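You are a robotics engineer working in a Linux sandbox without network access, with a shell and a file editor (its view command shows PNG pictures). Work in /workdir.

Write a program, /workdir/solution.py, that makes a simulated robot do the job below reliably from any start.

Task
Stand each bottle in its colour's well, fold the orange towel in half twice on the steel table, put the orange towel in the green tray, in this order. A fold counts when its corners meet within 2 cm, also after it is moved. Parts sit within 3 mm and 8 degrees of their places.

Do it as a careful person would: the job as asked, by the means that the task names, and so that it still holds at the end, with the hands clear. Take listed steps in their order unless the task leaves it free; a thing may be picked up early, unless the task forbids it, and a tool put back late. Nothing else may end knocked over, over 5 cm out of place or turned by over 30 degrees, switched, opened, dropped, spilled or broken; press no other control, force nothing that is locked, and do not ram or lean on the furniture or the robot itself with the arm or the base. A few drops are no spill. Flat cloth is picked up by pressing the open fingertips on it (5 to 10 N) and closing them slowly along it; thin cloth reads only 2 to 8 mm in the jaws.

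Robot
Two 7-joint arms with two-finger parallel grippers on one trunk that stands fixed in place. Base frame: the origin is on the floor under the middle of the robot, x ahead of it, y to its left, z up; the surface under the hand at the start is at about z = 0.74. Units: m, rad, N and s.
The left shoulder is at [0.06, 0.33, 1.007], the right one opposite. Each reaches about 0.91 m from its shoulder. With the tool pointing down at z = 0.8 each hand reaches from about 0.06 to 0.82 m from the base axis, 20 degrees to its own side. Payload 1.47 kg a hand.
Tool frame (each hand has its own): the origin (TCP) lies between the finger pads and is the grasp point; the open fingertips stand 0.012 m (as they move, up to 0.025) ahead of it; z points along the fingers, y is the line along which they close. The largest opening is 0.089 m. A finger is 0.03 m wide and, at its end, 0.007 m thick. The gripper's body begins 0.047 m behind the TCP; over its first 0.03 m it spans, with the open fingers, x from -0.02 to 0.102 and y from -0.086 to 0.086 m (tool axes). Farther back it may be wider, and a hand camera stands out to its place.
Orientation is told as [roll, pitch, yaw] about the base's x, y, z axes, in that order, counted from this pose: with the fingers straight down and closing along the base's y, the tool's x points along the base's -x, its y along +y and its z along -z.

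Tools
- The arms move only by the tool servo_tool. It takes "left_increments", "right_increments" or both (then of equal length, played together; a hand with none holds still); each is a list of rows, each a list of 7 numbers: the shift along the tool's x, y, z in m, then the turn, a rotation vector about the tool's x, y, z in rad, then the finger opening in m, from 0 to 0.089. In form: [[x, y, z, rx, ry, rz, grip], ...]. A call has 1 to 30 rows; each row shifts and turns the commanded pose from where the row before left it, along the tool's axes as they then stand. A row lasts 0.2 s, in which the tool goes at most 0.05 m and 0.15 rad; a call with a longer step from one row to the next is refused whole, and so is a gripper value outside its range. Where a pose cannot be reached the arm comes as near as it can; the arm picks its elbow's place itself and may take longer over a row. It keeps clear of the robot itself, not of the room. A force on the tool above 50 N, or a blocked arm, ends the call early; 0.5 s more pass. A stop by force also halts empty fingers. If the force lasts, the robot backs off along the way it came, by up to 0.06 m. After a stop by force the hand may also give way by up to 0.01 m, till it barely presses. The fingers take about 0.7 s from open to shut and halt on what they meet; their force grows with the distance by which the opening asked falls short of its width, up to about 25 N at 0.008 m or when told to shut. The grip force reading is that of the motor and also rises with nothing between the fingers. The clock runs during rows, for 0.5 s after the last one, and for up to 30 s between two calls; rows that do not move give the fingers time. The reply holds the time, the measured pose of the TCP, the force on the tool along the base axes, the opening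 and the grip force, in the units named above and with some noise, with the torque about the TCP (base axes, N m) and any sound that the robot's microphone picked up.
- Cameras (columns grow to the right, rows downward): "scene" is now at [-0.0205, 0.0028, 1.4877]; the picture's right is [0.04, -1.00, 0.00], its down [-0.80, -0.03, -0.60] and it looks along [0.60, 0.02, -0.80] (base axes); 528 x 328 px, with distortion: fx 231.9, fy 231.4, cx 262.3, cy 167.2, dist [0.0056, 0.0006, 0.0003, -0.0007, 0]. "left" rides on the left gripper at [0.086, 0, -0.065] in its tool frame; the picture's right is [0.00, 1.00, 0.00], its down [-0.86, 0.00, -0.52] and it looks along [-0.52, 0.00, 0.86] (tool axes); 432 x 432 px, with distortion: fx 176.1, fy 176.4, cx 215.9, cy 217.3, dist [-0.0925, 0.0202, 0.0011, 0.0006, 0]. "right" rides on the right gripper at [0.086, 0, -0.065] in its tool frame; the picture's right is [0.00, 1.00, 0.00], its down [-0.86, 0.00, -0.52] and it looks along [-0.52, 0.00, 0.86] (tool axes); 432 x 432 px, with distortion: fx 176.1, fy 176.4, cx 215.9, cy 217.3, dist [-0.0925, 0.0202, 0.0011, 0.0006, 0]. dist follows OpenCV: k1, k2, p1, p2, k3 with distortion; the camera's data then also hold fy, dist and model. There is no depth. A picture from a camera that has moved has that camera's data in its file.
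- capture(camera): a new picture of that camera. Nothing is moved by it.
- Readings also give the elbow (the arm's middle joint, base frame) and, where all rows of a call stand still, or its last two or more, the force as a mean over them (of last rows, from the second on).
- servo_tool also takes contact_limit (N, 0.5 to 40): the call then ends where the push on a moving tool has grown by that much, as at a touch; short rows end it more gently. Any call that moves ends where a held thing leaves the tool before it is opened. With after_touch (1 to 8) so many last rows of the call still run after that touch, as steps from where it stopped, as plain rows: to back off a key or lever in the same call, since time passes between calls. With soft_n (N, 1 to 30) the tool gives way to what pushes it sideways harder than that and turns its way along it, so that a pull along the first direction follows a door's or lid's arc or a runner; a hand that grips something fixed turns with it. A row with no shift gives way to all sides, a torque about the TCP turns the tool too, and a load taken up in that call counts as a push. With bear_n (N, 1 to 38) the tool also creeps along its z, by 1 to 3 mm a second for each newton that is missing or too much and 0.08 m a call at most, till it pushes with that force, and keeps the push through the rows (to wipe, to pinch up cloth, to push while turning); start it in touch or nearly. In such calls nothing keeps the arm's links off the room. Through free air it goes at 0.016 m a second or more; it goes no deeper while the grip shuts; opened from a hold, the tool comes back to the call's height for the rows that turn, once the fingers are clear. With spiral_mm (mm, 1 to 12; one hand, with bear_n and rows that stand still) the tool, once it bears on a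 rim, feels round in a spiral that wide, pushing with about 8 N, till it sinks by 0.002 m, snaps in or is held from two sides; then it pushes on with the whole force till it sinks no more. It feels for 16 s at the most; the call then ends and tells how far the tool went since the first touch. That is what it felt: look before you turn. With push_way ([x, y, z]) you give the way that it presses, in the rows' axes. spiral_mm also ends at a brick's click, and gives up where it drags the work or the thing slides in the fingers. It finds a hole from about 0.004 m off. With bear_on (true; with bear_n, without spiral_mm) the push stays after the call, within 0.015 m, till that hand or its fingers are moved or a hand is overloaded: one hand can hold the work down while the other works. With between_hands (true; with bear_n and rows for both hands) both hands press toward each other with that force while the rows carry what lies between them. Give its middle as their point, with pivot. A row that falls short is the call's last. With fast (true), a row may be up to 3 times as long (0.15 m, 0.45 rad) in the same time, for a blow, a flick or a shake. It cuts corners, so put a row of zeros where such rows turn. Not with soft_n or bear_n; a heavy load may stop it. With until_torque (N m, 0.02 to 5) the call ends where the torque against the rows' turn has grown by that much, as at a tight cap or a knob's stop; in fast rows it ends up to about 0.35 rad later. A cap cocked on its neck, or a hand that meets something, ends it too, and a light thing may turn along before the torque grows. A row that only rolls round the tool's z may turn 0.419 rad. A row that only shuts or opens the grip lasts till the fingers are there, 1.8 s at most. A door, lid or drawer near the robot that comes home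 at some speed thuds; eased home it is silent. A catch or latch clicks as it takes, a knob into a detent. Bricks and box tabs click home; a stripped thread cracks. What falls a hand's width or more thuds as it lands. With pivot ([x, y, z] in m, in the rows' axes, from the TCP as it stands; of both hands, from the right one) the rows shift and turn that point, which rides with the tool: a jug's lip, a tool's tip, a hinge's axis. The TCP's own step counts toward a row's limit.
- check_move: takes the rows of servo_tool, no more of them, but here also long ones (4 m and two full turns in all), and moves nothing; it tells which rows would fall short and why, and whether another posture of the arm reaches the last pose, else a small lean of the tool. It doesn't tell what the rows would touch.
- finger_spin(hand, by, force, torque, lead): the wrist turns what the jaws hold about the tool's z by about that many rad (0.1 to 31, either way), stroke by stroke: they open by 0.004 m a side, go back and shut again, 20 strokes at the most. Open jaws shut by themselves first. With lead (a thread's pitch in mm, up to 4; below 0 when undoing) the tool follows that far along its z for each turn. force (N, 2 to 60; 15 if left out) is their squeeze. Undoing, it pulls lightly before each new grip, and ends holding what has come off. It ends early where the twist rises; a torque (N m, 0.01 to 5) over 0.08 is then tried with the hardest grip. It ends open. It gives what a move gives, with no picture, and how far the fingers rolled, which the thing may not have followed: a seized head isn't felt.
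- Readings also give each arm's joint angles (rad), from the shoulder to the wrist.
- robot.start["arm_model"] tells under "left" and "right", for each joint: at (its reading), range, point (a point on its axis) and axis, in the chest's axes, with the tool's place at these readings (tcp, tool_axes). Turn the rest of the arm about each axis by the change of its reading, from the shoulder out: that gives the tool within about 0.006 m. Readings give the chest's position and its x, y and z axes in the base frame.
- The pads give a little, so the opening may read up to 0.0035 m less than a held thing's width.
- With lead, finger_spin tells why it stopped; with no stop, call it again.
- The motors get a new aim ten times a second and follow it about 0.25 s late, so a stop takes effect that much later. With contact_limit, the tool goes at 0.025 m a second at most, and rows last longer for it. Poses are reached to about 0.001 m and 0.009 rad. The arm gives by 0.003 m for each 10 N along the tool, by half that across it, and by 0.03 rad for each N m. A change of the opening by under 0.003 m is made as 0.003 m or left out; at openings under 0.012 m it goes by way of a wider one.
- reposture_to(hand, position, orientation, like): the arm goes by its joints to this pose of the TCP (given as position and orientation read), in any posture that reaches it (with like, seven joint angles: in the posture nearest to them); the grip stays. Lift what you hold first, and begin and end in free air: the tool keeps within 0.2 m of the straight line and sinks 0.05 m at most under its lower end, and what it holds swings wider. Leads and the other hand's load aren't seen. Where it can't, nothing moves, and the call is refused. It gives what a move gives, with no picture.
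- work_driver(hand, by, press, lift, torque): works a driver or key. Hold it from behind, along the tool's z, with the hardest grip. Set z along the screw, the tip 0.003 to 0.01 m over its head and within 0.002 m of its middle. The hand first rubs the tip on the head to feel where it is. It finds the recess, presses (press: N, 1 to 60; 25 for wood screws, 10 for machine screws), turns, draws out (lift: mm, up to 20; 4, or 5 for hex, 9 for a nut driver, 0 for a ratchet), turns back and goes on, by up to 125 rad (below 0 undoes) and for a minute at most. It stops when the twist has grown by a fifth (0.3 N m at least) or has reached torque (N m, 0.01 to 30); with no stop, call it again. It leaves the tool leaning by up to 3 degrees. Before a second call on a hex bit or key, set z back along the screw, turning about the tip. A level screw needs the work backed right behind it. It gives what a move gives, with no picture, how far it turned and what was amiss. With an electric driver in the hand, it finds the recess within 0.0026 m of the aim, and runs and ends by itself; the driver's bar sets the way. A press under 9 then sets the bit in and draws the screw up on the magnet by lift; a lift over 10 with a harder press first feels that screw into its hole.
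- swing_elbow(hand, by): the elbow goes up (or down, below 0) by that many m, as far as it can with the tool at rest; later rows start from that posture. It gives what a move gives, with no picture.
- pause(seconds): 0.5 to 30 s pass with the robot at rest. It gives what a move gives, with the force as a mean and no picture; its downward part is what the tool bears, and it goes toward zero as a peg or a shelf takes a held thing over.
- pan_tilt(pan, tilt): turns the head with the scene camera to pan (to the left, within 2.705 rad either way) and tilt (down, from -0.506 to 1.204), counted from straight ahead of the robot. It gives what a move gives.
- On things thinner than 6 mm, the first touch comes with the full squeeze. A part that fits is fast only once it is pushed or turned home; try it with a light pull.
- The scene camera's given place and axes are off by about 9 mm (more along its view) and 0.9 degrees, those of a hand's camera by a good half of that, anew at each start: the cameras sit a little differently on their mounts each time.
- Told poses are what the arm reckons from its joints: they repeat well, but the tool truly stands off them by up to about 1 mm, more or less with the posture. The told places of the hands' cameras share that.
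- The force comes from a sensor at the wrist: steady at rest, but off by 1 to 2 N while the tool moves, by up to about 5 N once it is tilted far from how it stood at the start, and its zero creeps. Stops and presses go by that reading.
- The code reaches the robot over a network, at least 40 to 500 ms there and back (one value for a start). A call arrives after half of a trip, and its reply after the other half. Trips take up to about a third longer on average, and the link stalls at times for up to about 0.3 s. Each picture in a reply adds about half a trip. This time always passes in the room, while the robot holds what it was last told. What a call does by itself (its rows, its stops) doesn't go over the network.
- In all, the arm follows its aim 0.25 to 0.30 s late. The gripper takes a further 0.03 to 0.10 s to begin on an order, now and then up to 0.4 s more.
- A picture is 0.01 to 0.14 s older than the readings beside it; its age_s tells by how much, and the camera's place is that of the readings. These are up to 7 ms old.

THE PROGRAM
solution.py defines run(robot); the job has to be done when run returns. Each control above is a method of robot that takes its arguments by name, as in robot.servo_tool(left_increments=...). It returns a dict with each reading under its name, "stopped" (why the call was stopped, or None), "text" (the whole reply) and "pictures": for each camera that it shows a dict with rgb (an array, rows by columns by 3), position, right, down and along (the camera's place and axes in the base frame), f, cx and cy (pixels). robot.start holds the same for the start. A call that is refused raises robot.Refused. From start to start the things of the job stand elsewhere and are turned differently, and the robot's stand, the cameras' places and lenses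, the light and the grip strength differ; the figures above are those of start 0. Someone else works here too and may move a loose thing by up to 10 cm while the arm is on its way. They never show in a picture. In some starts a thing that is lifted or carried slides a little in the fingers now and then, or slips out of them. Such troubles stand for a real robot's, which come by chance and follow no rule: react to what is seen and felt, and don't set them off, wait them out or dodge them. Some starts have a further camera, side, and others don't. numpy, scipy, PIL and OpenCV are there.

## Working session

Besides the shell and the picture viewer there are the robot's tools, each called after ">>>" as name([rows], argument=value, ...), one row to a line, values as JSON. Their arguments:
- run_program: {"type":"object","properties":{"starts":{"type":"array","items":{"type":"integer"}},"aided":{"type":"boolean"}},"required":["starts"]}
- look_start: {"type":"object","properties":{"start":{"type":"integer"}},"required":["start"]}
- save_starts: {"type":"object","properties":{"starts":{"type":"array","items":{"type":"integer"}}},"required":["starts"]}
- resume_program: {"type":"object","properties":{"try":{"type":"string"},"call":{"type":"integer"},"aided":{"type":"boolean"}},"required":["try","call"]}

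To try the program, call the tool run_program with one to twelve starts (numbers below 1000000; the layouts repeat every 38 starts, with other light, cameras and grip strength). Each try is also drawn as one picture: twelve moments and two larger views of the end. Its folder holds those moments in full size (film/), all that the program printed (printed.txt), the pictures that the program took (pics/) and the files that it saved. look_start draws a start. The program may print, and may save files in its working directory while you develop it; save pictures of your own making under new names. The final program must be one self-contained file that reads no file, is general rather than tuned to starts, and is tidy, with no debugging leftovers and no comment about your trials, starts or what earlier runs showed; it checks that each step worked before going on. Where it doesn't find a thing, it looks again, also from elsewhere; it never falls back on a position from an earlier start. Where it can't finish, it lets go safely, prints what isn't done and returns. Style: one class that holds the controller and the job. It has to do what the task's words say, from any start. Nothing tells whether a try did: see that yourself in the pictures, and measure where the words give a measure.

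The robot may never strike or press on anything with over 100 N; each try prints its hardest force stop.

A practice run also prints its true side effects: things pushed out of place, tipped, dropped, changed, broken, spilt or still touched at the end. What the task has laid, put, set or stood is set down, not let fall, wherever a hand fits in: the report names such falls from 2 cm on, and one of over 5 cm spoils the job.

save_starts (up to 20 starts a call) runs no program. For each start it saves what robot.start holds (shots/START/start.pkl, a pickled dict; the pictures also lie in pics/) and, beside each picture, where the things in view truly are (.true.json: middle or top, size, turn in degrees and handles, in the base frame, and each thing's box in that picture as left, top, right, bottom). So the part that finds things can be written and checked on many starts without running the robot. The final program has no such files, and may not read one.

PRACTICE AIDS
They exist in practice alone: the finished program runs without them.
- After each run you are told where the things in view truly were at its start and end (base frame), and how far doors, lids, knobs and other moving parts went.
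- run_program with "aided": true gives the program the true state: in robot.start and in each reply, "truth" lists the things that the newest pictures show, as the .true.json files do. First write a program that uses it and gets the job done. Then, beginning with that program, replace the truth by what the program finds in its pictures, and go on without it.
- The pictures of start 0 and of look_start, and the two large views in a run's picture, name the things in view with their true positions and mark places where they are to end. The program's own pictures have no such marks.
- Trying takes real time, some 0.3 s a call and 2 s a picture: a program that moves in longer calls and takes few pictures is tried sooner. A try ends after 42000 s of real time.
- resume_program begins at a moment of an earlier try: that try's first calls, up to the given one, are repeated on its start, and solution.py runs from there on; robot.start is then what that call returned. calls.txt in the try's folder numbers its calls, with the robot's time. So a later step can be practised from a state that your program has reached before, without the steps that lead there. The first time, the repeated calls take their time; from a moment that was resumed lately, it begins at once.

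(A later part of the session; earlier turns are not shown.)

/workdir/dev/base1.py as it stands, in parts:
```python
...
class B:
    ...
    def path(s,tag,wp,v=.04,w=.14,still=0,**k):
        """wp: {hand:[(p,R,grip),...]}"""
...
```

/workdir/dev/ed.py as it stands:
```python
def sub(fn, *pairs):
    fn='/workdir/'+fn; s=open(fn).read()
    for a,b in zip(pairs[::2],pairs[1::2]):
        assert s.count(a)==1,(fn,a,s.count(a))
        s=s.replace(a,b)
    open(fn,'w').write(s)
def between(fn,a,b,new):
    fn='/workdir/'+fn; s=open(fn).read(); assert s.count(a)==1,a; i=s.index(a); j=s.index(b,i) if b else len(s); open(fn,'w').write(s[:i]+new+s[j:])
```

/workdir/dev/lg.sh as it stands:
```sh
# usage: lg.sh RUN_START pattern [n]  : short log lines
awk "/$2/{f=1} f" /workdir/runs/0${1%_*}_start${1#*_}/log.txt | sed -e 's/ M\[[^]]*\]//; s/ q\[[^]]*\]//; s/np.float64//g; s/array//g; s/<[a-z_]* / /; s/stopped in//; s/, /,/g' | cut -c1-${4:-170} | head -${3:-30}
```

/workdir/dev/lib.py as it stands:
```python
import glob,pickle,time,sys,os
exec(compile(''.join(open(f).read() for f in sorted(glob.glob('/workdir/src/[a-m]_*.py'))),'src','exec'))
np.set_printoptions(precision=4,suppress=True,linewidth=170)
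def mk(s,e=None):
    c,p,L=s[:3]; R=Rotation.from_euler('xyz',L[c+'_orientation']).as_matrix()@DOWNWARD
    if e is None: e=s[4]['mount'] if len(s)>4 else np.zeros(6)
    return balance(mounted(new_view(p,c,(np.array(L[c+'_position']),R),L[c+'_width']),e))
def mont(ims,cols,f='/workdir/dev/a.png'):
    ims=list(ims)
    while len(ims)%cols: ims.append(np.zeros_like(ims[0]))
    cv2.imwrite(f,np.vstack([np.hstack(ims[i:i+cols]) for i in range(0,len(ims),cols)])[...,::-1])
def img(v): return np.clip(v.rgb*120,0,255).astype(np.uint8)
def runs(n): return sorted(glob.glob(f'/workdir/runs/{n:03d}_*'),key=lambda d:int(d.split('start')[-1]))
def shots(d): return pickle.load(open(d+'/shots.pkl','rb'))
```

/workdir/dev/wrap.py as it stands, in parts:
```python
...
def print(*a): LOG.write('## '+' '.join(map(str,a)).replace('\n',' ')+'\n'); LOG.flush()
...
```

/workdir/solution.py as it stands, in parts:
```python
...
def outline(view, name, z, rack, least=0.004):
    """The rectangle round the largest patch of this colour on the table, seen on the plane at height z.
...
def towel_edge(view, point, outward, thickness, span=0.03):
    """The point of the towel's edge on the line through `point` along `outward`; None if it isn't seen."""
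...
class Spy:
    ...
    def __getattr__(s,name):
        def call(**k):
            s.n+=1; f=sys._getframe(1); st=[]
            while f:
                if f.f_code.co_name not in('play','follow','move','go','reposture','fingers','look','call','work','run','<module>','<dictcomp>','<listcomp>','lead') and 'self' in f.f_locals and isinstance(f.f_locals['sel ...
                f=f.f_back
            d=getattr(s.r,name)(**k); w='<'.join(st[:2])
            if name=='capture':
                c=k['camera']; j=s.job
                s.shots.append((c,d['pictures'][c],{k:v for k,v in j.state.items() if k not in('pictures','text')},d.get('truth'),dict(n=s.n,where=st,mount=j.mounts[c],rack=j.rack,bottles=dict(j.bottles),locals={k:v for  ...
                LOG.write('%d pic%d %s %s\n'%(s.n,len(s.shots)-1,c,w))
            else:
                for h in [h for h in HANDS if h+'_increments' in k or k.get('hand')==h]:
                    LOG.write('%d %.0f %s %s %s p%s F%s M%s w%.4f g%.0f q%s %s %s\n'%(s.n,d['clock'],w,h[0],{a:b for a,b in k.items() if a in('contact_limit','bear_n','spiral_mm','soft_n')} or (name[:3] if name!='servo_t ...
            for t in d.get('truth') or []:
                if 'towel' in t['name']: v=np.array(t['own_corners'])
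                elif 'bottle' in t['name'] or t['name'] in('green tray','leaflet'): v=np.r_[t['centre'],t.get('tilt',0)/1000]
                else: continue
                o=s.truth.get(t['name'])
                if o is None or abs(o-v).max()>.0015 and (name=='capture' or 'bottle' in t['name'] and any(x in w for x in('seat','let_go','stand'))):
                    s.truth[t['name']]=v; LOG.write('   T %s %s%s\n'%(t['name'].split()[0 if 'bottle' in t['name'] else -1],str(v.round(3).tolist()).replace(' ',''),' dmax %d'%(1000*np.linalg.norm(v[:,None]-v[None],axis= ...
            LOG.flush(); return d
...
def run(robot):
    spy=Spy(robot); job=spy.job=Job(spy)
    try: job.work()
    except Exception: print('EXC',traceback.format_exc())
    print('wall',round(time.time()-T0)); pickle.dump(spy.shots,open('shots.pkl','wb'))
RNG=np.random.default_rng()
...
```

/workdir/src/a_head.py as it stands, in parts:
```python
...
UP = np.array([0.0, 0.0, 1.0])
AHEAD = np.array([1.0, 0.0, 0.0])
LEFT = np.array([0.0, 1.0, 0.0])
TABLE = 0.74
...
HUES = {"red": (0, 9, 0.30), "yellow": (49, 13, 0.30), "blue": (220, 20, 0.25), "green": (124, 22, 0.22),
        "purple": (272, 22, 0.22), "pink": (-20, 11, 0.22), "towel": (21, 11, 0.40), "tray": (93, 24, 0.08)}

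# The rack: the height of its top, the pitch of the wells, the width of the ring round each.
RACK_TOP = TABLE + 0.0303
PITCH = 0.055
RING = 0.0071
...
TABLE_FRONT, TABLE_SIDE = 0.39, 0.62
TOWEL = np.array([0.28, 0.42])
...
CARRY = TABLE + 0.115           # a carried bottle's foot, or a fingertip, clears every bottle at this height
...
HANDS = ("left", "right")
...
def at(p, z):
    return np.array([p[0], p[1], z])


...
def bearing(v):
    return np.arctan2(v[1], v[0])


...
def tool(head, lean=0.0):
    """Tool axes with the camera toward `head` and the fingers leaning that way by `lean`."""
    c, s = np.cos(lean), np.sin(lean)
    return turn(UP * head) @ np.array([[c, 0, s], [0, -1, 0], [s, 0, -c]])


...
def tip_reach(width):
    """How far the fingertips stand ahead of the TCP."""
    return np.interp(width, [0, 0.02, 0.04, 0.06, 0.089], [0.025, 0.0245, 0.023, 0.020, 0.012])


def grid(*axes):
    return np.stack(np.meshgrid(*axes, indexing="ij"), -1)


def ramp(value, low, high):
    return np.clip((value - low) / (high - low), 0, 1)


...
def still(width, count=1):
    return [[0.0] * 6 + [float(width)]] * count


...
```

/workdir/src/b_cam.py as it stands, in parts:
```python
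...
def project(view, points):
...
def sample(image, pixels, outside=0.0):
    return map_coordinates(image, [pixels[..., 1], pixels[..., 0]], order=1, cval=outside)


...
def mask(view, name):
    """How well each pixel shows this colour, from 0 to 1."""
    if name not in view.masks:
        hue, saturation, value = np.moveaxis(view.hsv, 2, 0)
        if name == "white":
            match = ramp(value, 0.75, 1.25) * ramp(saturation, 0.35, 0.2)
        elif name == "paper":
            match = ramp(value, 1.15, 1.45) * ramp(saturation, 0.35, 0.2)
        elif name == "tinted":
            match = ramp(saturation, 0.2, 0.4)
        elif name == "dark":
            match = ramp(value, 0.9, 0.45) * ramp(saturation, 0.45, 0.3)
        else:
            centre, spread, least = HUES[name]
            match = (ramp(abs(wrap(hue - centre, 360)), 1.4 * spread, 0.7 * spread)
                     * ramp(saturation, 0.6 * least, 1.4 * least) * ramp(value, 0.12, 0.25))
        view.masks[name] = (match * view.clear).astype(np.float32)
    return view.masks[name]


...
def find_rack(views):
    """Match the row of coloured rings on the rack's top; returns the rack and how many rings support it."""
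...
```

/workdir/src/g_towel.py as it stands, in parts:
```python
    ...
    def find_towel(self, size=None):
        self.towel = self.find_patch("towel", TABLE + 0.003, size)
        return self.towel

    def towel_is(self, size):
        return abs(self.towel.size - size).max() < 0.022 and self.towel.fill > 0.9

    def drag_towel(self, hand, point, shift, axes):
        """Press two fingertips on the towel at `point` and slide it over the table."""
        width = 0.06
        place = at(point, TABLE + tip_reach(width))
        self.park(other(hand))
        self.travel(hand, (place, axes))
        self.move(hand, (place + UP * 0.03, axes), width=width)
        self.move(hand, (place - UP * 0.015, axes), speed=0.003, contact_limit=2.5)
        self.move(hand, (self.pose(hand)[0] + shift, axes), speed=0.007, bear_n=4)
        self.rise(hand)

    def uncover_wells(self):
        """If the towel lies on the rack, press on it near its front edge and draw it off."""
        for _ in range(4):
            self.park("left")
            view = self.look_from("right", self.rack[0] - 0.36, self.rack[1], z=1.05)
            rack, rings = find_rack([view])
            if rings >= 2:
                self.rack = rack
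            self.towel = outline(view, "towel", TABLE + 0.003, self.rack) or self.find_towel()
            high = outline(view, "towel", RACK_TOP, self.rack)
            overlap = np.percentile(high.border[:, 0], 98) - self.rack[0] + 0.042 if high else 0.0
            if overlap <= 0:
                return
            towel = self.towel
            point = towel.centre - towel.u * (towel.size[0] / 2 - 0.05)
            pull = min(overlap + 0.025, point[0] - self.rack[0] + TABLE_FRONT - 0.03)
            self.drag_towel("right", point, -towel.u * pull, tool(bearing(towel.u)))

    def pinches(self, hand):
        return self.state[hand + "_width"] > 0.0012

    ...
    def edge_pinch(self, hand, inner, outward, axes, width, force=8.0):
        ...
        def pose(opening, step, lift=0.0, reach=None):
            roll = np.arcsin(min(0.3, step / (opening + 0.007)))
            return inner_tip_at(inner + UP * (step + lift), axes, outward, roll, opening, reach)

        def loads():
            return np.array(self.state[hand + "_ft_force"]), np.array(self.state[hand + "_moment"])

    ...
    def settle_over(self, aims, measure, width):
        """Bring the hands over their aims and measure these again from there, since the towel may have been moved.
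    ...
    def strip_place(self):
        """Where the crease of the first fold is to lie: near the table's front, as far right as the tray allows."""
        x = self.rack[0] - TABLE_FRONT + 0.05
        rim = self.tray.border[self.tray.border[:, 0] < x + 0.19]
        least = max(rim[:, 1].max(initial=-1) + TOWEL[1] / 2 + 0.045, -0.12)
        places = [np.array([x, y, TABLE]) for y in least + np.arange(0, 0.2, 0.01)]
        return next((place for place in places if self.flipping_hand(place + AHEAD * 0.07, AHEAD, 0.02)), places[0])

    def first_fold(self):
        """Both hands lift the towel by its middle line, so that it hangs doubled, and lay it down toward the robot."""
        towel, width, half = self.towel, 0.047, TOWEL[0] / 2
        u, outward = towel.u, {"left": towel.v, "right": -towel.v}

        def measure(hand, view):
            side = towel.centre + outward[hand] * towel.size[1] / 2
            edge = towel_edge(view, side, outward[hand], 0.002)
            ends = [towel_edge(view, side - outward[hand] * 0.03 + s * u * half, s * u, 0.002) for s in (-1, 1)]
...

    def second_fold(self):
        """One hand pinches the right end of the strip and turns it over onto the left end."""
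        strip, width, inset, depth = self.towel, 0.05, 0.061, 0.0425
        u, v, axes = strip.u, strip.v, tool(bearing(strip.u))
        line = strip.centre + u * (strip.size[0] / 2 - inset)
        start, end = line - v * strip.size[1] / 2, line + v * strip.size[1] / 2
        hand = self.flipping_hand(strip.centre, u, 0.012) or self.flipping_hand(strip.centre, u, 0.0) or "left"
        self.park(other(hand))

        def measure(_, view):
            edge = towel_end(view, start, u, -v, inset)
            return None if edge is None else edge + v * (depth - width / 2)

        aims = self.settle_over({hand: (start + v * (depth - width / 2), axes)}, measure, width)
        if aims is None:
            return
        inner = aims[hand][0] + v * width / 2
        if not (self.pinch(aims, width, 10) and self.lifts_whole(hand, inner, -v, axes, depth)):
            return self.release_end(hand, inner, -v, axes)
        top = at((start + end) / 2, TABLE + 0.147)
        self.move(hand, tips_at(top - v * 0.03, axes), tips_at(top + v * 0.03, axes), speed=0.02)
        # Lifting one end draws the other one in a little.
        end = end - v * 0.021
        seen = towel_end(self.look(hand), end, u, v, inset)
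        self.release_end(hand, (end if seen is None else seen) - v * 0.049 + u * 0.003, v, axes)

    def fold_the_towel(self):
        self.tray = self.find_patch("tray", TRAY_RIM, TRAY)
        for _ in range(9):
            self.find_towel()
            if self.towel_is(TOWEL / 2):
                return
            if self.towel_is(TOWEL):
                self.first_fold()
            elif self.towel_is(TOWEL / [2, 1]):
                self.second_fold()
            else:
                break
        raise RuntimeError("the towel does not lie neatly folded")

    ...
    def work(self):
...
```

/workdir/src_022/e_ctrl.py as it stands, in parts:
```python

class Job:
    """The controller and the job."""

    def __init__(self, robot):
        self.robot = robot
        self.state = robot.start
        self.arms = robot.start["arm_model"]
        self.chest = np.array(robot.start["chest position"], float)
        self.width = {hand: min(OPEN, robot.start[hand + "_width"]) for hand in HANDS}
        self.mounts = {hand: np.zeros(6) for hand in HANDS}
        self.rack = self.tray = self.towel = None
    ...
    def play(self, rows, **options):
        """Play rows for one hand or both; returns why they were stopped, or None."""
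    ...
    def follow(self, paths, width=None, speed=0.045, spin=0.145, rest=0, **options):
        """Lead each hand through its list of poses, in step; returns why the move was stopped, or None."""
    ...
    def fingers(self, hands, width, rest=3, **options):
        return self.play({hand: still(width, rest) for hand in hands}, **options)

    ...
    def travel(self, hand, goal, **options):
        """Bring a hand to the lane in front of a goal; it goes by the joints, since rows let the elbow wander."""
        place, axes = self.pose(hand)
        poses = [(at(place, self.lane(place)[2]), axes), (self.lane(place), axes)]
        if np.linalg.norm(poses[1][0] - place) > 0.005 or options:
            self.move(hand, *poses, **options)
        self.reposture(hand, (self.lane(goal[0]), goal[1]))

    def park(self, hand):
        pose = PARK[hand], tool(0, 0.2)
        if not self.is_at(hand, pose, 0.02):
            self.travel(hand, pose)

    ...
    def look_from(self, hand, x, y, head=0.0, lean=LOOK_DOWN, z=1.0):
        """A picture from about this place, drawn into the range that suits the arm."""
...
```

View /workdir/dev/a.png

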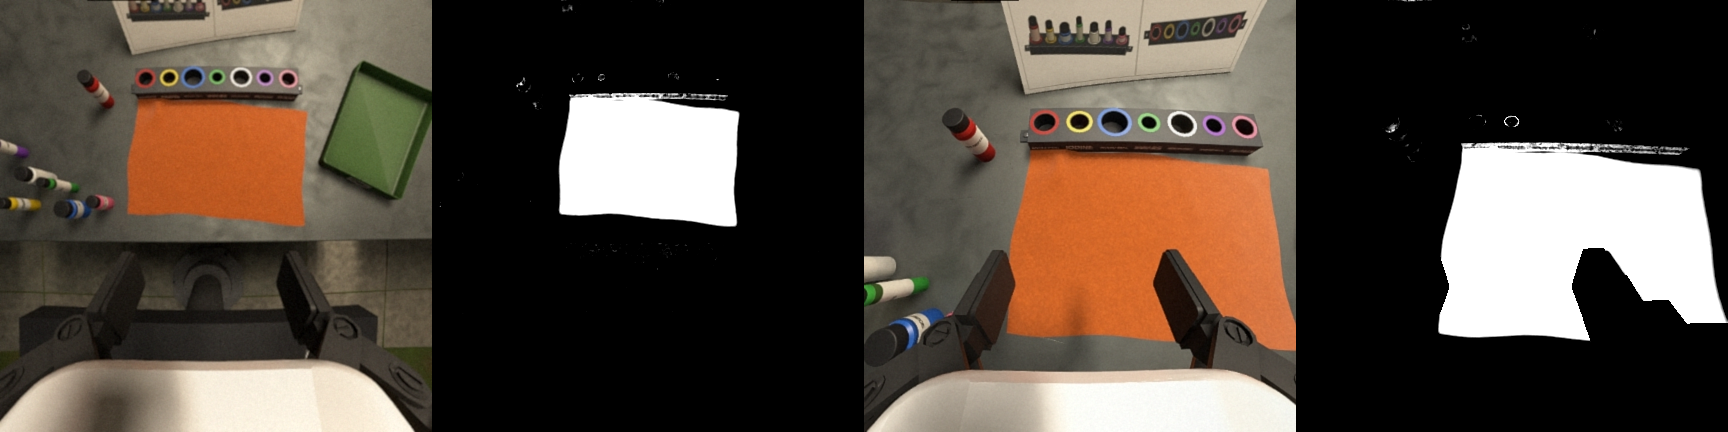

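```bash
cd /workdir/dev; cat > t27.py <<'E'
from lib import *
from multiprocessing import Pool
def one(d):
    try: S=shots(d)
    except Exception: return []
    out=[]
    for i,s in enumerate(S):
        w=s[4]['where'] if len(s)>4 else []
        if not any(x in w for x in('uncover_wells','find_patch','settle_over','second_fold','lifts_whole','towel_in_tray','gap')): continue
        v=mk(s); m=mask(v,'towel')>.5; val=v.hsv[...,2]
        core=cv2.erode((m&(val>.3)).astype(np.uint8),np.ones((13,13)))>0
        if core.sum()<200: continue
        rack=s[4]['rack']; P=grid([rack[0]-.037],rack[1]+np.linspace(-.17,.17,60),[.752,.756,.76,.764]).reshape(-1,3)
        p=project(v,P); mm=sample(mask(v,'towel'),p)>.5; fv=sample(val,p)[mm]
        out.append((d[-13:],i,[x for x in w if x not in('look_from',)][0],np.percentile(val[core],[.5,3,50]).round(2),mm.mean().round(2),np.percentile(fv,[50,90]).round(2) if mm.sum()>10 else None))
    return out
R=sum(Pool(4).map(one,runs(21)+runs(22)+runs(23)+runs(24)),[])
print(len(R))
for r in sorted(R,key=lambda r:r[3][1])[:22]: print(r)
print()
for r in sorted([r for r in R if r[5] is not None and r[5][0]<1.2],key=lambda r:-r[4])[:22]: print(r)
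E
nproc; python3 t27.py | sed 's/np.float64//g; s/array//g; s/, dtype=float32//g'
```

```text
2
490
('/021_start843', 40, 'lifts_whole', ([0.5 , 0.58, 1.48]), (0.0), None)
('/021_start851', 104, 'lifts_whole', ([0.58, 0.78, 1.46]), (0.0), None)
('/022_start877', 14, 'settle_over', ([0.71, 0.81, 1.56]), (0.0), None)
('/022_start875', 29, 'lifts_whole', ([0.66, 0.83, 1.49]), (0.0), None)
('/022_start876', 22, 'lifts_whole', ([0.63, 0.83, 1.62]), (0.0), None)
('023_start1006', 47, 'lifts_whole', ([0.48, 0.84, 1.83]), (0.0), None)
('023_start1022', 44, 'lifts_whole', ([0.61, 0.84, 1.43]), (0.0), None)
('/022_start949', 21, 'lifts_whole', ([0.65, 0.85, 1.54]), (0.0), None)
('/022_start875', 15, 'settle_over', ([0.72, 0.86, 1.56]), (0.0), None)
('023_start1019', 45, 'lifts_whole', ([0.56, 0.86, 1.65]), (0.0), None)
('/022_start876', 26, 'lifts_whole', ([0.53, 0.87, 1.66]), (0.0), None)
('/022_start877', 21, 'lifts_whole', ([0.78, 0.88, 1.86]), (0.0), None)
('/022_start910', 21, 'lifts_whole', ([0.6 , 0.88, 1.88]), (0.0), None)
('/022_start903', 19, 'second_fold', ([0.72, 0.89, 1.78]), (0.0), None)
('/022_start875', 22, 'lifts_whole', ([0.76, 0.9 , 1.6 ]), (0.0), None)
('/022_start912', 24, 'lifts_whole', ([0.77, 0.9 , 1.63]), (0.0), None)
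('/022_start874', 26, 'lifts_whole', ([0.69, 0.91, 1.91]), (0.0), None)
('/022_start877', 25, 'lifts_whole', ([0.54, 0.92, 1.71]), (0.0), None)
('/022_start911', 28, 'lifts_whole', ([0.58, 0.92, 2.  ]), (0.0), None)
('/021_start845', 45, 'lifts_whole', ([0.81, 0.94, 1.9 ]), (0.0), None)
('/022_start874', 21, 'lifts_whole', ([0.68, 0.94, 1.52]), (0.0), None)
('/022_start889', 28, 'lifts_whole', ([0.71, 0.94, 1.65]), (0.0), None)

('023_start1023', 3, 'uncover_wells', ([1.24, 1.51, 1.93]), (1.0), ([1.03, 1.18]))
('023_start1006', 5, 'uncover_wells', ([1.22, 1.42, 1.83]), (0.96), ([1.13, 1.18]))
('/022_start875', 2, 'uncover_wells', ([1.22, 1.53, 2.07]), (0.95), ([1.09, 1.17]))
('023_start1023', 2, 'find_patch', ([1.11, 1.3 , 1.58]), (0.89), ([0.84, 0.92]))
('023_start1006', 4, 'find_patch', ([1.31, 1.5 , 1.77]), (0.84), ([1.11, 1.17]))
('023_start1006', 2, 'find_patch', ([1.26, 1.4 , 1.64]), (0.64), ([1.05, 1.09]))
('s/024_start65', 5, 'gap', ([0.54, 1.04, 2.04]), (0.61), ([0.41, 0.72]))
('s/024_start65', 3, 'gap', ([1.68, 2.03, 2.35]), (0.56), ([0.46, 0.83]))
('s/024_start65', 4, 'gap', ([1.64, 1.87, 2.3 ]), (0.55), ([0.48, 0.83]))
('/022_start903', 2, 'uncover_wells', ([2.1 , 2.12, 2.2 ]), (0.52), ([0.48, 0.59]))
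('023_start1018', 2, 'uncover_wells', ([1.3 , 1.63, 1.64]), (0.51), ([1.12, 1.21]))
('023_start1012', 2, 'uncover_wells', ([1.77, 1.8 , 1.88]), (0.47), ([1.1 , 1.36]))
('023_start1006', 3, 'find_patch', ([1.15, 1.32, 1.68]), (0.39), ([1.02, 1.04]))
('s/024_start65', 6, 'gap', ([0.86, 1.23, 2.04]), (0.33), ([0.38, 0.96]))
('/021_start841', 3, 'uncover_wells', ([1.38, 1.55, 1.64]), (0.27), ([1.01, 1.15]))
('/023_start851', 38, 'find_patch', ([1.2 , 1.35, 1.43]), (0.25), ([0.93, 0.99]))
('/021_start851', 95, 'find_patch', ([1.26, 1.4 , 1.5 ]), (0.24), ([0.96, 1.02]))
('/021_start838', 2, 'uncover_wells', ([1.6 , 1.82, 1.91]), (0.22), ([0.98, 1.22]))
('/021_start841', 2, 'find_patch', ([1.45, 1.59, 1.66]), (0.21), ([1.04, 1.18]))
('023_start1015', 46, 'find_patch', ([0.8 , 0.94, 1.64]), (0.2), ([0.88, 1.76]))
('/022_start889', 2, 'uncover_wells', ([1.41, 1.67, 1.76]), (0.19), ([0.79, 1.02]))
('/023_start851', 37, 'find_patch', ([1.52, 1.61, 1.69]), (0.15), ([1.19, 1.25]))
```

```bash
cd /workdir; cp -r src src_025; python3 - <<'E'
import sys; sys.path.insert(0,'dev')
from ed import *
sub('src/b_cam.py','''            centre, spread, least = HUES[name]
''','''            centre, spread, least = HUES[name]
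            # Dark things beside the towel glow in its colour, so only what is bright counts as towel.
            dim, bright = (0.5, 0.9) if name == "towel" else (0.12, 0.25)
''','ramp(value, 0.12, 0.25))','ramp(value, dim, bright))')
sub('src/e_ctrl.py','\nclass Job:','\n\nclass Job:')
sub('src/a_head.py','''# The rack: the height of its top, the pitch of the wells, the width of the ring round each.
RACK_TOP = TABLE + 0.0303
''','''# The rack: the height of its top, how far its front is from the wells, their pitch, the width of the ring round each.
RACK_TOP = TABLE + 0.0303
RACK_FRONT = 0.037
''')
between('src/g_towel.py','    def uncover_wells','    def pinches','''    def draw_towel_nearer(self, distance):
        """Slide the open towel toward the robot by its front edge, as far as the table allows."""
        towel = self.towel
        point = towel.centre - towel.u * (towel.size[0] / 2 - 0.05)
        distance = min(distance, point[0] - self.rack[0] + TABLE_FRONT - 0.03)
        self.drag_towel("right", point, -towel.u * distance, tool(bearing(towel.u)))

    def uncover_wells(self):
        """If the towel lies on the rack, draw it off."""
        for _ in range(4):
            self.park("left")
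            view = self.look_from("right", self.rack[0] - 0.36, self.rack[1], z=1.05)
            rack, rings = find_rack([view])
            if rings >= 2:
                self.rack = rack
            self.towel = outline(view, "towel", TABLE + 0.003, self.rack) or self.find_towel()
            high = outline(view, "towel", RACK_TOP, self.rack)
            overlap = np.percentile(high.border[:, 0], 98) - self.rack[0] + RACK_FRONT + 0.005 if high else 0.0
            if overlap <= 0:
                return
            self.draw_towel_nearer(overlap + 0.025)

    def touches_rack(self):
        ahead, aside = (self.towel.border - self.rack[:3]).T[:2]
        return ((ahead > -RACK_FRONT - 0.006) & (abs(aside) < 0.19)).sum() > 2

''')
between('src/g_towel.py','    def first_fold','    def second_fold','''    def side_aims(self, ahead, inset):
        """Where each hand pinches the open towel: `ahead` of its middle line and `inset` from the hand's own side."""
        towel = self.towel
        return {hand: (towel.centre + towel.u * ahead + way * (towel.size[1] / 2 - inset), tool(bearing(-way)))
                for hand, way in zip(HANDS, (towel.v, -towel.v))}

    def shift_both(self, *shifts, **options):
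        """Move both hands through places that are these shifts away from where they are."""
        poses = {hand: self.pose(hand) for hand in HANDS}
        return self.follow({hand: [(place + shift, axes) for shift in shifts] for hand, (place, axes) in poses.items()},
                           **options)

    def drop_pinches(self):
        self.fingers(HANDS, 0.047)
        self.shift_both(UP * 0.14)

    def hang_and_lay(self, length, place):
        """Both hands lift the towel until this length of it hangs, and lay it toward the robot, ending at `place`."""
        grips = [self.pose(hand)[0] for hand in HANDS]
        span, hang, low = np.linalg.norm(grips[0] - grips[1]), TABLE + 0.007 + length, TABLE + 0.034
        run = hang - low + 0.02

        def lead(*stations, **options):
            self.follow({hand: [(at(place + AHEAD * ahead + LEFT * side * span / 2, z), tool(-side * np.pi / 2))
                                for ahead, z in stations] for hand, side in zip(HANDS, (1, -1))}, **options)

        self.shift_both(UP * (hang + 0.02 - grips[0][2]), speed=0.025)
        lead((run + 0.015, hang + 0.02), speed=0.025, rest=2)
        lead((run + 0.015, hang + 0.003), (run - 0.04, hang - 0.02), (0, low), speed=0.02)
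        self.fingers(HANDS, 0.025)
        lead((-0.015, low + 0.01), (-0.015, CARRY + 0.05), speed=0.04)

    def tug_free(self):
        """The towel is caught on the rack: both hands pull it off by its front edge and spread it out again."""
        aims = self.side_aims(0.04 - self.towel.size[0] / 2, 0.035)
        self.park("right")
        for hand, aim in aims.items():
            self.travel(hand, aim)
        if not (self.pinch(aims, 0.047, 7) and self.squeeze()):
            return self.drop_pinches()
        back = -self.towel.u * 0.08
        stopped = self.shift_both(UP * 0.008, UP * 0.015 + back, speed=0.003, contact_limit=40, rest=2)
        if stopped or max(np.linalg.norm(self.state[hand + "_ft_force"]) for hand in HANDS) > 5:
            self.follow({hand: [(at(point, TABLE + 0.034), axes)] for hand, (point, axes) in aims.items()}, speed=0.01)
            return self.drop_pinches()
        self.hang_and_lay(TOWEL[0] - 0.025, self.strip_place() + AHEAD * 0.02)

    def clear_of_rack(self):
        """See to it that the open towel's far edge is free of the rack, which would hold it back in the fold."""
        self.find_towel()
        for attempt in range(5):
            if not self.touches_rack():
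                return
            if attempt:
                self.tug_free()
            else:
                self.draw_towel_nearer(0.025)
            self.find_towel()

    def first_fold(self):
        """Both hands lift the towel by its middle line, so that it hangs doubled, and lay it down toward the robot."""
        towel, width, half = self.towel, 0.047, TOWEL[0] / 2
        u, outward = towel.u, {"left": towel.v, "right": -towel.v}

        def measure(hand, view):
            side = towel.centre + outward[hand] * towel.size[1] / 2
            edge = towel_edge(view, side, outward[hand], 0.002)
            ends = [towel_edge(view, side - outward[hand] * 0.03 + s * u * half, s * u, 0.002) for s in (-1, 1)]
            if edge is None or any(end is None for end in ends):
                return None
            return edge - outward[hand] * 0.02 + u * (((ends[0] + ends[1]) / 2 - edge) @ u)

        self.park("right")
        aims = self.settle_over(self.side_aims(0.0, 0.02), measure, width)
        if aims is None:
            return
        if not self.pinch(aims, width, 7):
            return self.drop_pinches()
        self.hang_and_lay(half, self.strip_place())

''')
sub('src/g_towel.py','''        for _ in range(9):
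            self.find_towel()
            if self.towel_is(TOWEL / 2):
                return
            if self.towel_is(TOWEL):
                self.first_fold()
            elif self.towel_is(TOWEL / [2, 1]):
                self.second_fold()
            else:
                break
''','''        self.clear_of_rack()
        for _ in range(9):
            if self.towel_is(TOWEL / 2):
                return
            if self.towel_is(TOWEL):
                self.first_fold()
            elif self.towel_is(TOWEL / [2, 1]):
                self.second_fold()
            else:
                break
            self.find_towel()
''')
E
cat > dev/exp26.py <<'E'
RNG=np.random.default_rng()
class Exp(Job):
    def rack_the_bottles(self): pass
    def calibrate_cameras(self): pass
    def put_towel_in_tray(self): pass
    def first_fold(self): raise RuntimeError('enough')
    def G(self): return [(self.state[h+'_width'],self.state[h+'_gripper_force']) for h in HANDS]
    def pinch(self,aims,width,force):
        def over(point, gap): return at(point, TABLE + tip_reach(width) + gap)
        self.follow({hand: [(over(point, gap), axes) for gap in (0.05, 0.02, 0.012, 0.005)] for hand, (point, axes) in aims.items()}, width, speed=0.04)
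        self.fingers(aims, width, rest=4, bear_n=force)
        widths = [*np.linspace(width, 0.013, int(np.ceil((width - 0.013) / 0.007)) + 1)[1:]]
        self.play({hand: [still(each)[0] for each in widths] for hand in aims}, bear_n=force,bear_on=True)
        self.fingers(aims,0.); print('RES V1',self.G())
        return all(map(self.pinches, aims))
    def squeeze(self):
        for name in RNG.permutation(['V2','V3','V4']):
            weak=[h for h in HANDS if self.state[h+'_gripper_force']<15]
            if not weak: break
            if name=='V2': self.play({h:still(.008,1)+still(0.,3) for h in weak})
            if name=='V3': self.play({h:still(.004,1)+still(0.,3) for h in weak})
            if name=='V4': self.play({h:still(.013,2)+still(0.,3) for h in weak},bear_n=7)
            print('RES',name,self.G())
        return all(map(self.pinches,HANDS))
    def touches_rack(self):
        r=Job.touches_rack(self); C=np.array([t for t in self.robot.shots[-1][3] if 'towel' in t['name']][0]['own_corners'])-at(self.rack,TABLE)
        print('RES touches',r,'pic',len(self.robot.shots)-1,self.towel.size,round(self.towel.fill,3),(C*1000).round().astype(int).tolist()); return r
    def shift_both(self,*a,**k):
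        r=Job.shift_both(self,*a,**k)
        if 'contact_limit' in k: print('RES tug',(r or '')[:100],[self.state[h+'_ft_force'] for h in HANDS],self.G())
        return r
def run(robot):
    spy=Spy(robot); job=spy.job=Exp(spy)
    try: job.work()
    except Exception: print('EXC',traceback.format_exc())
    print('wall',round(time.time()-T0)); pickle.dump(spy.shots,open('shots.pkl','wb'))
E
sh dev/mk.sh; cat dev/exp26.py >> solution.py; python3 -c "import solution"; rm -f log.txt
```

```text
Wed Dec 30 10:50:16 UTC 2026
```

>>> run_program(starts=[24,62,100,27,65,103], aided=true)

```text
start 24: the program ran to its end; ended at 237 s after 96 calls; force stops 0; side effects: none; picture: runs/026_start24/film.png
truly, at the start (base frame, m): red care bottle middle [0.743, 0.35, 0.784], turned 139.0 degrees; yellow care bottle middle [0.469, 0.305, 0.779], turned -21.0 degrees; blue care bottle middle [0.479, 0.417, 0.774], turned 2.0 degrees; green care bottle middle [0.562, 0.404, 0.787], turned -63.0 degrees; white care bottle middle [0.586, 0.26, 0.777], turned 17.0 degrees; purple care bottle middle [0.429, 0.36, 0.782], turned 44.0 degrees; pink care bottle middle [0.605, 0.487, 0.772], turned 114.0 degrees; orange towel middle [0.556, 0.016, 0.741], its own corners [[0.398, -0.191, 0.741], [0.677, -0.205, 0.741], [0.707, 0.213, 0.741], [0.429, 0.23, 0.741]], 100% lying open; steel table top [0.74, 0.0, 0.74], turned -90.0 degrees; tray top [0.612, -0.422, 0.744], turned -90.0 degrees; green tray middle [0.612, -0.422, 0.755], turned -90.0 degrees
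truly, at the end (base frame, m): red care bottle middle [0.743, 0.35, 0.784], turned 139.0 degrees; yellow care bottle middle [0.469, 0.305, 0.779], turned -21.0 degrees; blue care bottle middle [0.479, 0.417, 0.774], turned 2.0 degrees; green care bottle middle [0.562, 0.404, 0.787], turned -63.0 degrees; white care bottle middle [0.586, 0.26, 0.777], turned 17.0 degrees; purple care bottle middle [0.429, 0.36, 0.782], turned 44.0 degrees; pink care bottle middle [0.605, 0.487, 0.772], turned 114.0 degrees; orange towel middle [0.532, 0.037, 0.743], its own corners [[0.406, -0.162, 0.741], [0.602, -0.176, 0.741], [0.708, 0.199, 0.747], [0.445, 0.24, 0.741]], 83% lying open; steel table top [0.74, 0.0, 0.74], turned -90.0 degrees; tray top [0.612, -0.422, 0.744], turned -90.0 degrees; green tray middle [0.612, -0.422, 0.755], turned -90.0 degrees

start 62: the program ran to its end; ended at 197 s after 90 calls; force stops 0; side effects: none; picture: runs/026_start62/film.png
truly, at the start (base frame, m): red care bottle middle [0.743, 0.35, 0.784], turned 139.0 degrees; yellow care bottle middle [0.469, 0.305, 0.779], turned -21.0 degrees; blue care bottle middle [0.479, 0.417, 0.774], turned 2.0 degrees; green care bottle middle [0.562, 0.404, 0.787], turned -63.0 degrees; white care bottle middle [0.586, 0.26, 0.777], turned 17.0 degrees; purple care bottle middle [0.429, 0.36, 0.782], turned 44.0 degrees; pink care bottle middle [0.605, 0.487, 0.772], turned 114.0 degrees; orange towel middle [0.556, 0.016, 0.741], its own corners [[0.398, -0.191, 0.741], [0.677, -0.205, 0.741], [0.707, 0.213, 0.741], [0.429, 0.23, 0.741]], 100% lying open; steel table top [0.74, 0.0, 0.74], turned -90.0 degrees; tray top [0.612, -0.422, 0.744], turned -90.0 degrees
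truly, at the end (base frame, m): red care bottle middle [0.743, 0.35, 0.784], turned 139.0 degrees; yellow care bottle middle [0.469, 0.305, 0.779], turned -21.0 degrees; blue care bottle middle [0.479, 0.417, 0.774], turned 2.0 degrees; green care bottle middle [0.562, 0.404, 0.787], turned -63.0 degrees; white care bottle middle [0.586, 0.26, 0.777], turned 17.0 degrees; purple care bottle middle [0.429, 0.36, 0.782], turned 44.0 degrees; pink care bottle middle [0.605, 0.487, 0.772], turned 114.0 degrees; orange towel middle [0.535, 0.038, 0.742], its own corners [[0.366, -0.148, 0.741], [0.601, -0.182, 0.741], [0.703, 0.191, 0.773], [0.459, 0.252, 0.741]], 88% lying open; steel table top [0.74, 0.0, 0.74], turned -90.0 degrees; tray top [0.612, -0.422, 0.744], turned -90.0 degrees; green tray middle [0.612, -0.422, 0.755], turned -90.0 degrees

start 100: the program ran to its end; ended at 256 s after 100 calls; force stops 0; side effects: none; picture: runs/026_start100/film.png
truly, at the start (base frame, m): red care bottle middle [0.743, 0.35, 0.784], turned 139.0 degrees; yellow care bottle middle [0.469, 0.305, 0.779], turned -21.0 degrees; blue care bottle middle [0.479, 0.417, 0.774], turned 2.0 degrees; green care bottle middle [0.562, 0.404, 0.787], turned -63.0 degrees; white care bottle middle [0.586, 0.26, 0.777], turned 17.0 degrees; purple care bottle middle [0.429, 0.36, 0.782], turned 44.0 degrees; pink care bottle middle [0.605, 0.487, 0.772], turned 114.0 degrees; orange towel middle [0.556, 0.016, 0.741], its own corners [[0.398, -0.191, 0.741], [0.677, -0.205, 0.741], [0.707, 0.213, 0.741], [0.429, 0.23, 0.741]], 100% lying open; steel table top [0.74, 0.0, 0.74], turned -90.0 degrees; tray top [0.612, -0.422, 0.744], turned -90.0 degrees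; green tray middle [0.612, -0.422, 0.755], turned -90.0 degrees
truly, at the end (base frame, m): red care bottle middle [0.743, 0.35, 0.784], turned 139.0 degrees; yellow care bottle middle [0.469, 0.305, 0.779], turned -21.0 degrees; blue care bottle middle [0.479, 0.417, 0.774], turned 2.0 degrees; green care bottle middle [0.562, 0.404, 0.787], turned -63.0 degrees; white care bottle middle [0.586, 0.26, 0.777], turned 17.0 degrees; purple care bottle middle [0.429, 0.36, 0.782], turned 44.0 degrees; pink care bottle middle [0.605, 0.487, 0.772], turned 114.0 degrees; orange towel middle [0.534, 0.039, 0.743], its own corners [[0.404, -0.159, 0.741], [0.599, -0.181, 0.741], [0.706, 0.196, 0.756], [0.445, 0.246, 0.741]], 85% lying open; steel table top [0.74, 0.0, 0.74], turned -90.0 degrees; tray top [0.612, -0.422, 0.744], turned -90.0 degrees; green tray middle [0.612, -0.422, 0.755], turned -90.0 degrees

start 27: the program ran to its end; ended at 179 s after 84 calls; force stops 0; side effects: none; picture: runs/026_start27/film.png
truly, at the start (base frame, m): red care bottle middle [0.703, 0.218, 0.784], turned -55.0 degrees; yellow care bottle middle [0.451, 0.405, 0.779], turned 15.0 degrees; blue care bottle middle [0.438, 0.275, 0.774], turned 81.0 degrees; green care bottle middle [0.491, 0.297, 0.787], turned -90.0 degrees; white care bottle middle [0.513, 0.364, 0.777], turned 171.0 degrees; purple care bottle middle [0.583, 0.441, 0.782], turned 49.0 degrees; pink care bottle middle [0.452, 0.211, 0.772], turned 20.0 degrees; orange towel middle [0.556, -0.052, 0.741], its own corners [[0.398, -0.258, 0.741], [0.678, -0.273, 0.741], [0.702, 0.14, 0.75], [0.429, 0.163, 0.741]], 100% lying open; steel table top [0.74, -0.05, 0.74], turned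 -90.0 degrees; tray top [0.629, -0.445, 0.744], turned -113.0 degrees; green tray middle [0.629, -0.445, 0.755], turned -113.0 degrees
truly, at the end (base frame, m): red care bottle middle [0.703, 0.218, 0.784], turned -55.0 degrees; yellow care bottle middle [0.451, 0.405, 0.779], turned 15.0 degrees; blue care bottle middle [0.438, 0.275, 0.774], turned 81.0 degrees; green care bottle middle [0.491, 0.297, 0.787], turned -90.0 degrees; white care bottle middle [0.513, 0.364, 0.777], turned 171.0 degrees; purple care bottle middle [0.583, 0.441, 0.782], turned 49.0 degrees; pink care bottle middle [0.452, 0.211, 0.772], turned 20.0 degrees; orange towel middle [0.523, -0.024, 0.743], its own corners [[0.331, -0.152, 0.716], [0.571, -0.252, 0.741], [0.7, 0.139, 0.741], [0.427, 0.086, 0.741]], 83% lying open; steel table top [0.74, -0.05, 0.74], turned -90.0 degrees; tray top [0.629, -0.445, 0.744], turned -113.0 degrees; green tray middle [0.629, -0.445, 0.755], turned -113.0 degrees

start 65: the program ran to its end; ended at 168 s after 84 calls; force stops 0; side effects: none; picture: runs/026_start65/film.png
truly, at the start (base frame, m): red care bottle middle [0.702, 0.218, 0.784], turned -55.0 degrees; yellow care bottle middle [0.451, 0.406, 0.779], turned 15.0 degrees; blue care bottle middle [0.438, 0.275, 0.774], turned 81.0 degrees; green care bottle middle [0.491, 0.297, 0.787], turned -90.0 degrees; white care bottle middle [0.513, 0.365, 0.777], turned 171.0 degrees; purple care bottle middle [0.583, 0.441, 0.782], turned 49.0 degrees; pink care bottle middle [0.452, 0.211, 0.772], turned 20.0 degrees; orange towel middle [0.556, -0.051, 0.741], its own corners [[0.398, -0.258, 0.741], [0.678, -0.273, 0.741], [0.702, 0.14, 0.75], [0.429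, 0.163, 0.741]], 100% lying open; steel table top [0.74, -0.05, 0.74], turned -90.0 degrees; tray top [0.63, -0.445, 0.744], turned -113.0 degrees
truly, at the end (base frame, m): red care bottle middle [0.702, 0.218, 0.784], turned -55.0 degrees; yellow care bottle middle [0.451, 0.406, 0.779], turned 15.0 degrees; blue care bottle middle [0.438, 0.275, 0.774], turned 81.0 degrees; green care bottle middle [0.491, 0.297, 0.787], turned -90.0 degrees; white care bottle middle [0.513, 0.365, 0.777], turned 171.0 degrees; purple care bottle middle [0.583, 0.441, 0.782], turned 49.0 degrees; pink care bottle middle [0.452, 0.211, 0.772], turned 20.0 degrees; orange towel middle [0.528, -0.03, 0.743], its own corners [[0.347, -0.182, 0.752], [0.588, -0.255, 0.741], [0.698, 0.139, 0.741], [0.423, 0.094, 0.741]], 84% lying open; steel table top [0.74, -0.05, 0.74], turned -90.0 degrees; tray top [0.63, -0.445, 0.744], turned -113.0 degrees; green tray middle [0.63, -0.445, 0.755], turned -113.0 degrees

start 103: the program ran to its end; ended at 182 s after 84 calls; force stops 0; side effects: none; picture: runs/026_start103/film.png
truly, at the start (base frame, m): red care bottle middle [0.703, 0.218, 0.784], turned -55.0 degrees; yellow care bottle middle [0.451, 0.405, 0.779], turned 15.0 degrees; blue care bottle middle [0.438, 0.275, 0.774], turned 81.0 degrees; green care bottle middle [0.491, 0.297, 0.787], turned -90.0 degrees; white care bottle middle [0.513, 0.364, 0.777], turned 171.0 degrees; purple care bottle middle [0.583, 0.441, 0.782], turned 49.0 degrees; pink care bottle middle [0.452, 0.211, 0.772], turned 20.0 degrees; orange towel middle [0.556, -0.052, 0.741], its own corners [[0.398, -0.258, 0.741], [0.678, -0.273, 0.741], [0.702, 0.14,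 0.75], [0.429, 0.163, 0.741]], 100% lying open; steel table top [0.74, -0.05, 0.74], turned -90.0 degrees; tray top [0.629, -0.445, 0.744], turned -113.0 degrees; green tray middle [0.629, -0.445, 0.755], turned -113.0 degrees
truly, at the end (base frame, m): red care bottle middle [0.703, 0.218, 0.784], turned -55.0 degrees; yellow care bottle middle [0.451, 0.405, 0.779], turned 15.0 degrees; blue care bottle middle [0.438, 0.275, 0.774], turned 81.0 degrees; green care bottle middle [0.491, 0.297, 0.787], turned -90.0 degrees; white care bottle middle [0.513, 0.364, 0.777], turned 171.0 degrees; purple care bottle middle [0.583, 0.441, 0.782], turned 49.0 degrees; pink care bottle middle [0.452, 0.211, 0.772], turned 20.0 degrees; orange towel middle [0.525, -0.028, 0.743], its own corners [[0.344, -0.177, 0.749], [0.58, -0.255, 0.741], [0.7, 0.138, 0.741], [0.425, 0.099, 0.741]], 84% lying open; steel table top [0.74, -0.05, 0.74], turned -90.0 degrees; tray top [0.629, -0.445, 0.744], turned -113.0 degrees; green tray middle [0.629, -0.445, 0.755], turned -113.0 degrees
```

```bash
cd /workdir; for s in 24 62 100 27 65 103; do echo "== $s"; grep -E "RES|EXC|Stopped" runs/026_start$s/log.txt | sed 's/## RES//; s/, /,/g' | cut -c1-230; done
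```

```text
== 24
 touches True pic 4 [0.2777 0.4176] 0.994 [[-346,-191,1],[-67,-205,1],[-37,213,1],[-315,230,1]]
 touches True pic 5 [0.2764 0.4102] 0.991 [[-361,-175,1],[-82,-196,1],[-36,213,1],[-308,238,1]]
 V1 [(0.0031,10.0),(0.0035,4.6)]
 V3 [(0.0023,27.8),(0.0023,28.0)]
 tug stopped in row 19 (left hand): the held thing left the tool; the commanded pose is now the measured  [[0.1,0.3,-0.5],[1.2,1.4,-0.3]] [(0.0,22.2),(0.0023,27.5)]
 touches True pic 6 [0.2477 0.3877] 1.006 [[-362,-170,1],[-110,-189,1],[-39,205,12],[-277,231,1]]
 V1 [(0.0027,7.4),(0.0027,3.9)]
 V4 [(0.0023,27.8),(0.0023,28.3)]
 tug stopped in row 30 (left hand): the force on the tool changed by as much as was asked; the commanded  [[17.5,-2.5,-1.7],[4.9,4.2,-0.4]] [(0.0027,27.7),(0.0027,27.8)]
 touches True pic 7 [0.2541 0.3889] 0.983 [[-341,-170,1],[-125,-188,1],[-35,199,7],[-296,231,1]]
 V1 [(0.0027,6.2),(0.0031,5.0)]
 V4 [(0.0023,27.9),(0.0023,28.3)]
 tug stopped in row 23 (left hand): the force on the tool changed by as much as was asked; the commanded  [[15.9,-1.4,-2.0],[1.5,1.3,-0.6]] [(0.0027,28.0),(0.0023,27.8)]
 touches True pic 8 [0.2417 0.3877] 0.985 [[-338,-165,1],[-139,-179,1],[-37,200,7],[-298,234,1]]
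 V1 [(0.0027,7.1),(0.0031,4.7)]
 V3 [(0.0023,27.4),(0.0027,27.8)]
 tug stopped in row 22 (left hand): the force on the tool changed by as much as was asked; the commanded  [[15.7,-1.7,-1.4],[1.1,1.0,-0.1]] [(0.0027,28.0),(0.0027,27.8)]
## Stopped,since the towel does not lie neatly folded. Not done: folding the towel; putting the towel in the tray.
== 62
 touches True pic 4 [0.2794 0.4212] 0.996 [[-342,-199,1],[-63,-213,1],[-33,205,1],[-311,222,1]]
 touches True pic 5 [0.2787 0.392 ] 0.963 [[-370,-165,1],[-91,-193,1],[-35,206,1],[-311,190,1]]
 V1 [(0.0032,4.2),(0.0026,24.8)]
 V2 [(0.0016,15.2),(0.0026,25.2)]
 tug stopped in row 22 (left hand): the held thing left the tool; the commanded pose is now the measured  [[0.3,0.3,-0.1],[1.0,0.8,0.0]] [(0.0,6.1),(0.0026,25.3)]
 touches True pic 6 [0.2588 0.378 ] 0.968 [[-381,-158,1],[-116,-189,1],[-36,200,11],[-244,223,1]]
 V1 [(0.0,20.3),(0.0032,2.1)]
 touches True pic 7 [0.251  0.3811] 0.982 [[-372,-160,1],[-128,-194,1],[-35,200,11],[-238,228,1]]
 V1 [(0.0,20.2),(0.0032,11.1)]
 touches True pic 8 [0.2603 0.3956] 0.978 [[-383,-153,1],[-121,-196,1],[-33,199,11],[-258,239,1]]
 V1 [(0.0032,4.9),(0.0026,24.9)]
 V3 [(0.0026,24.9),(0.0026,24.9)]
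 tug stopped in row 30 (left hand): the force on the tool changed by as much as was asked; the commanded  [[18.6,-3.8,-1.6],[4.6,3.6,-0.1]] [(0.0029,25.2),(0.0029,24.9)]
## Stopped,since the towel does not lie neatly folded. Not done: folding the towel; putting the towel in the tray.
== 100
 touches True pic 4 [0.2785 0.4173] 0.994 [[-350,-191,1],[-71,-205,1],[-41,213,1],[-319,230,1]]
 touches True pic 5 [0.2776 0.4109] 0.987 [[-368,-173,1],[-90,-198,1],[-40,213,1],[-314,238,1]]
 V1 [(0.0048,7.8),(0.0044,5.9)]
 V2 [(0.0029,14.4),(0.0023,28.1)]
 V4 [(0.0029,9.8),(0.0023,27.7)]
 V3 [(0.0023,28.2),(0.0023,28.1)]
 tug stopped in row 22 (left hand): the force on the tool changed by as much as was asked; the commanded  [[0.8,-0.3,0.2],[1.0,0.7,0.4]] [(0.0,22.6),(0.0023,28.2)]
 touches True pic 6 [0.2551 0.3929] 0.995 [[-358,-175,1],[-115,-189,1],[-45,206,9],[-297,234,1]]
 V1 [(0.0032,3.9),(0.0029,7.3)]
 V4 [(0.0032,3.5),(0.0029,4.3)]
 V2 [(0.0029,17.2),(0.0023,19.0)]
 tug stopped in row 23 (left hand): the force on the tool changed by as much as was asked; the commanded  [[16.6,-2.3,-1.5],[2.7,3.0,0.3]] [(0.0029,17.8),(0.0023,19.5)]
 touches True pic 7 [0.2541 0.396 ] 0.982 [[-349,-168,1],[-129,-190,1],[-47,199,17],[-303,238,1]]
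 V1 [(0.0032,2.6),(0.0032,3.8)]
 V2 [(0.0023,23.0),(0.0023,19.0)]
 tug stopped in row 24 (left hand): the force on the tool changed by as much as was asked; the commanded  [[16.3,-2.5,-1.6],[2.1,1.4,0.2]] [(0.0029,23.9),(0.0023,19.8)]
 touches True pic 8 [0.2501 0.3931] 0.971 [[-341,-168,1],[-144,-185,1],[-44,195,17],[-301,244,1]]
 V1 [(0.0023,28.1),(0.0044,3.8)]
 V4 [(0.0023,28.1),(0.0029,11.0)]
 V3 [(0.0023,28.2),(0.0023,28.1)]
 tug stopped in row 23 (left hand): the force on the tool changed by as much as was asked; the commanded  [[15.7,-3.1,-1.7],[1.8,1.1,0.3]] [(0.0029,27.8),(0.0023,27.5)]
## Stopped,since the towel does not lie neatly folded. Not done: folding the towel; putting the towel in the tray.
== 27
 touches True pic 4 [0.284  0.4221] 0.997 [[-346,-216,1],[-66,-231,1],[-42,182,10],[-315,205,1]]
 touches True pic 5 [0.2808 0.3721] 0.921 [[-395,-139,1],[-122,-204,1],[-42,180,1],[-313,121,1]]
 V1 [(0.0,22.9),(0.0023,7.7)]
 touches True pic 6 [0.2752 0.3813] 0.917 [[-392,-136,4],[-144,-212,1],[-43,181,1],[-314,121,1]]
 V1 [(0.0,22.7),(0.004,8.0)]
 touches True pic 7 [0.2773 0.386 ] 0.908 [[-403,-127,-8],[-155,-215,1],[-43,181,1],[-315,123,1]]
 V1 [(0.0,2.4),(0.0033,11.4)]
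 touches True pic 8 [0.2766 0.386 ] 0.905 [[-410,-121,-7],[-163,-213,1],[-44,181,1],[-316,125,1]]
 V1 [(0.0,21.3),(0.0036,8.7)]
## Stopped,since the towel does not lie neatly folded. Not done: folding the towel; putting the towel in the tray.
== 65
 touches True pic 4 [0.2786 0.4134] 0.998 [[-344,-216,1],[-64,-231,1],[-40,182,10],[-313,205,1]]
 touches True pic 5 [0.2753 0.372 ] 0.934 [[-394,-146,1],[-121,-209,1],[-41,180,1],[-314,134,1]]
 V1 [(0.0,19.6),(0.0029,9.5)]
 touches True pic 6 [0.2722 0.3791] 0.93 [[-397,-141,11],[-142,-218,1],[-44,181,1],[-319,136,1]]
 V1 [(0.0,21.2),(0.0036,4.4)]
 touches True pic 7 [0.2644 0.3796] 0.929 [[-394,-142,10],[-151,-216,1],[-44,181,1],[-319,136,1]]
 V1 [(0.0,21.7),(0.0032,8.4)]
 touches True pic 8 [0.2632 0.3782] 0.929 [[-396,-140,12],[-156,-214,1],[-44,181,1],[-319,136,1]]
 V1 [(0.0,21.7),(0.0036,3.2)]
## Stopped,since the towel does not lie neatly folded. Not done: folding the towel; putting the towel in the tray.
== 103
 touches True pic 4 [0.2797 0.4153] 0.997 [[-350,-218,1],[-70,-233,1],[-46,180,10],[-319,203,1]]
 touches True pic 5 [0.2766 0.3786] 0.936 [[-407,-146,0],[-136,-218,1],[-47,178,1],[-321,132,1]]
 V1 [(0.0,22.8),(0.0047,8.0)]
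 touches True pic 6 [0.2732 0.3812] 0.93 [[-400,-146,13],[-144,-219,1],[-49,179,1],[-323,133,1]]
 V1 [(0.0,22.4),(0.0023,28.3)]
 touches True pic 7 [0.2689 0.383 ] 0.931 [[-400,-146,12],[-154,-219,1],[-49,178,1],[-323,134,1]]
 V1 [(0.0,22.8),(0.0023,27.9)]
 touches True pic 8 [0.2651 0.3818] 0.933 [[-400,-144,1],[-163,-217,1],[-49,178,1],[-324,136,1]]
 V1 [(0.0,22.4),(0.0027,7.1)]
## Stopped,since the towel does not lie neatly folded. Not done: folding the towel; putting the towel in the tray.
```

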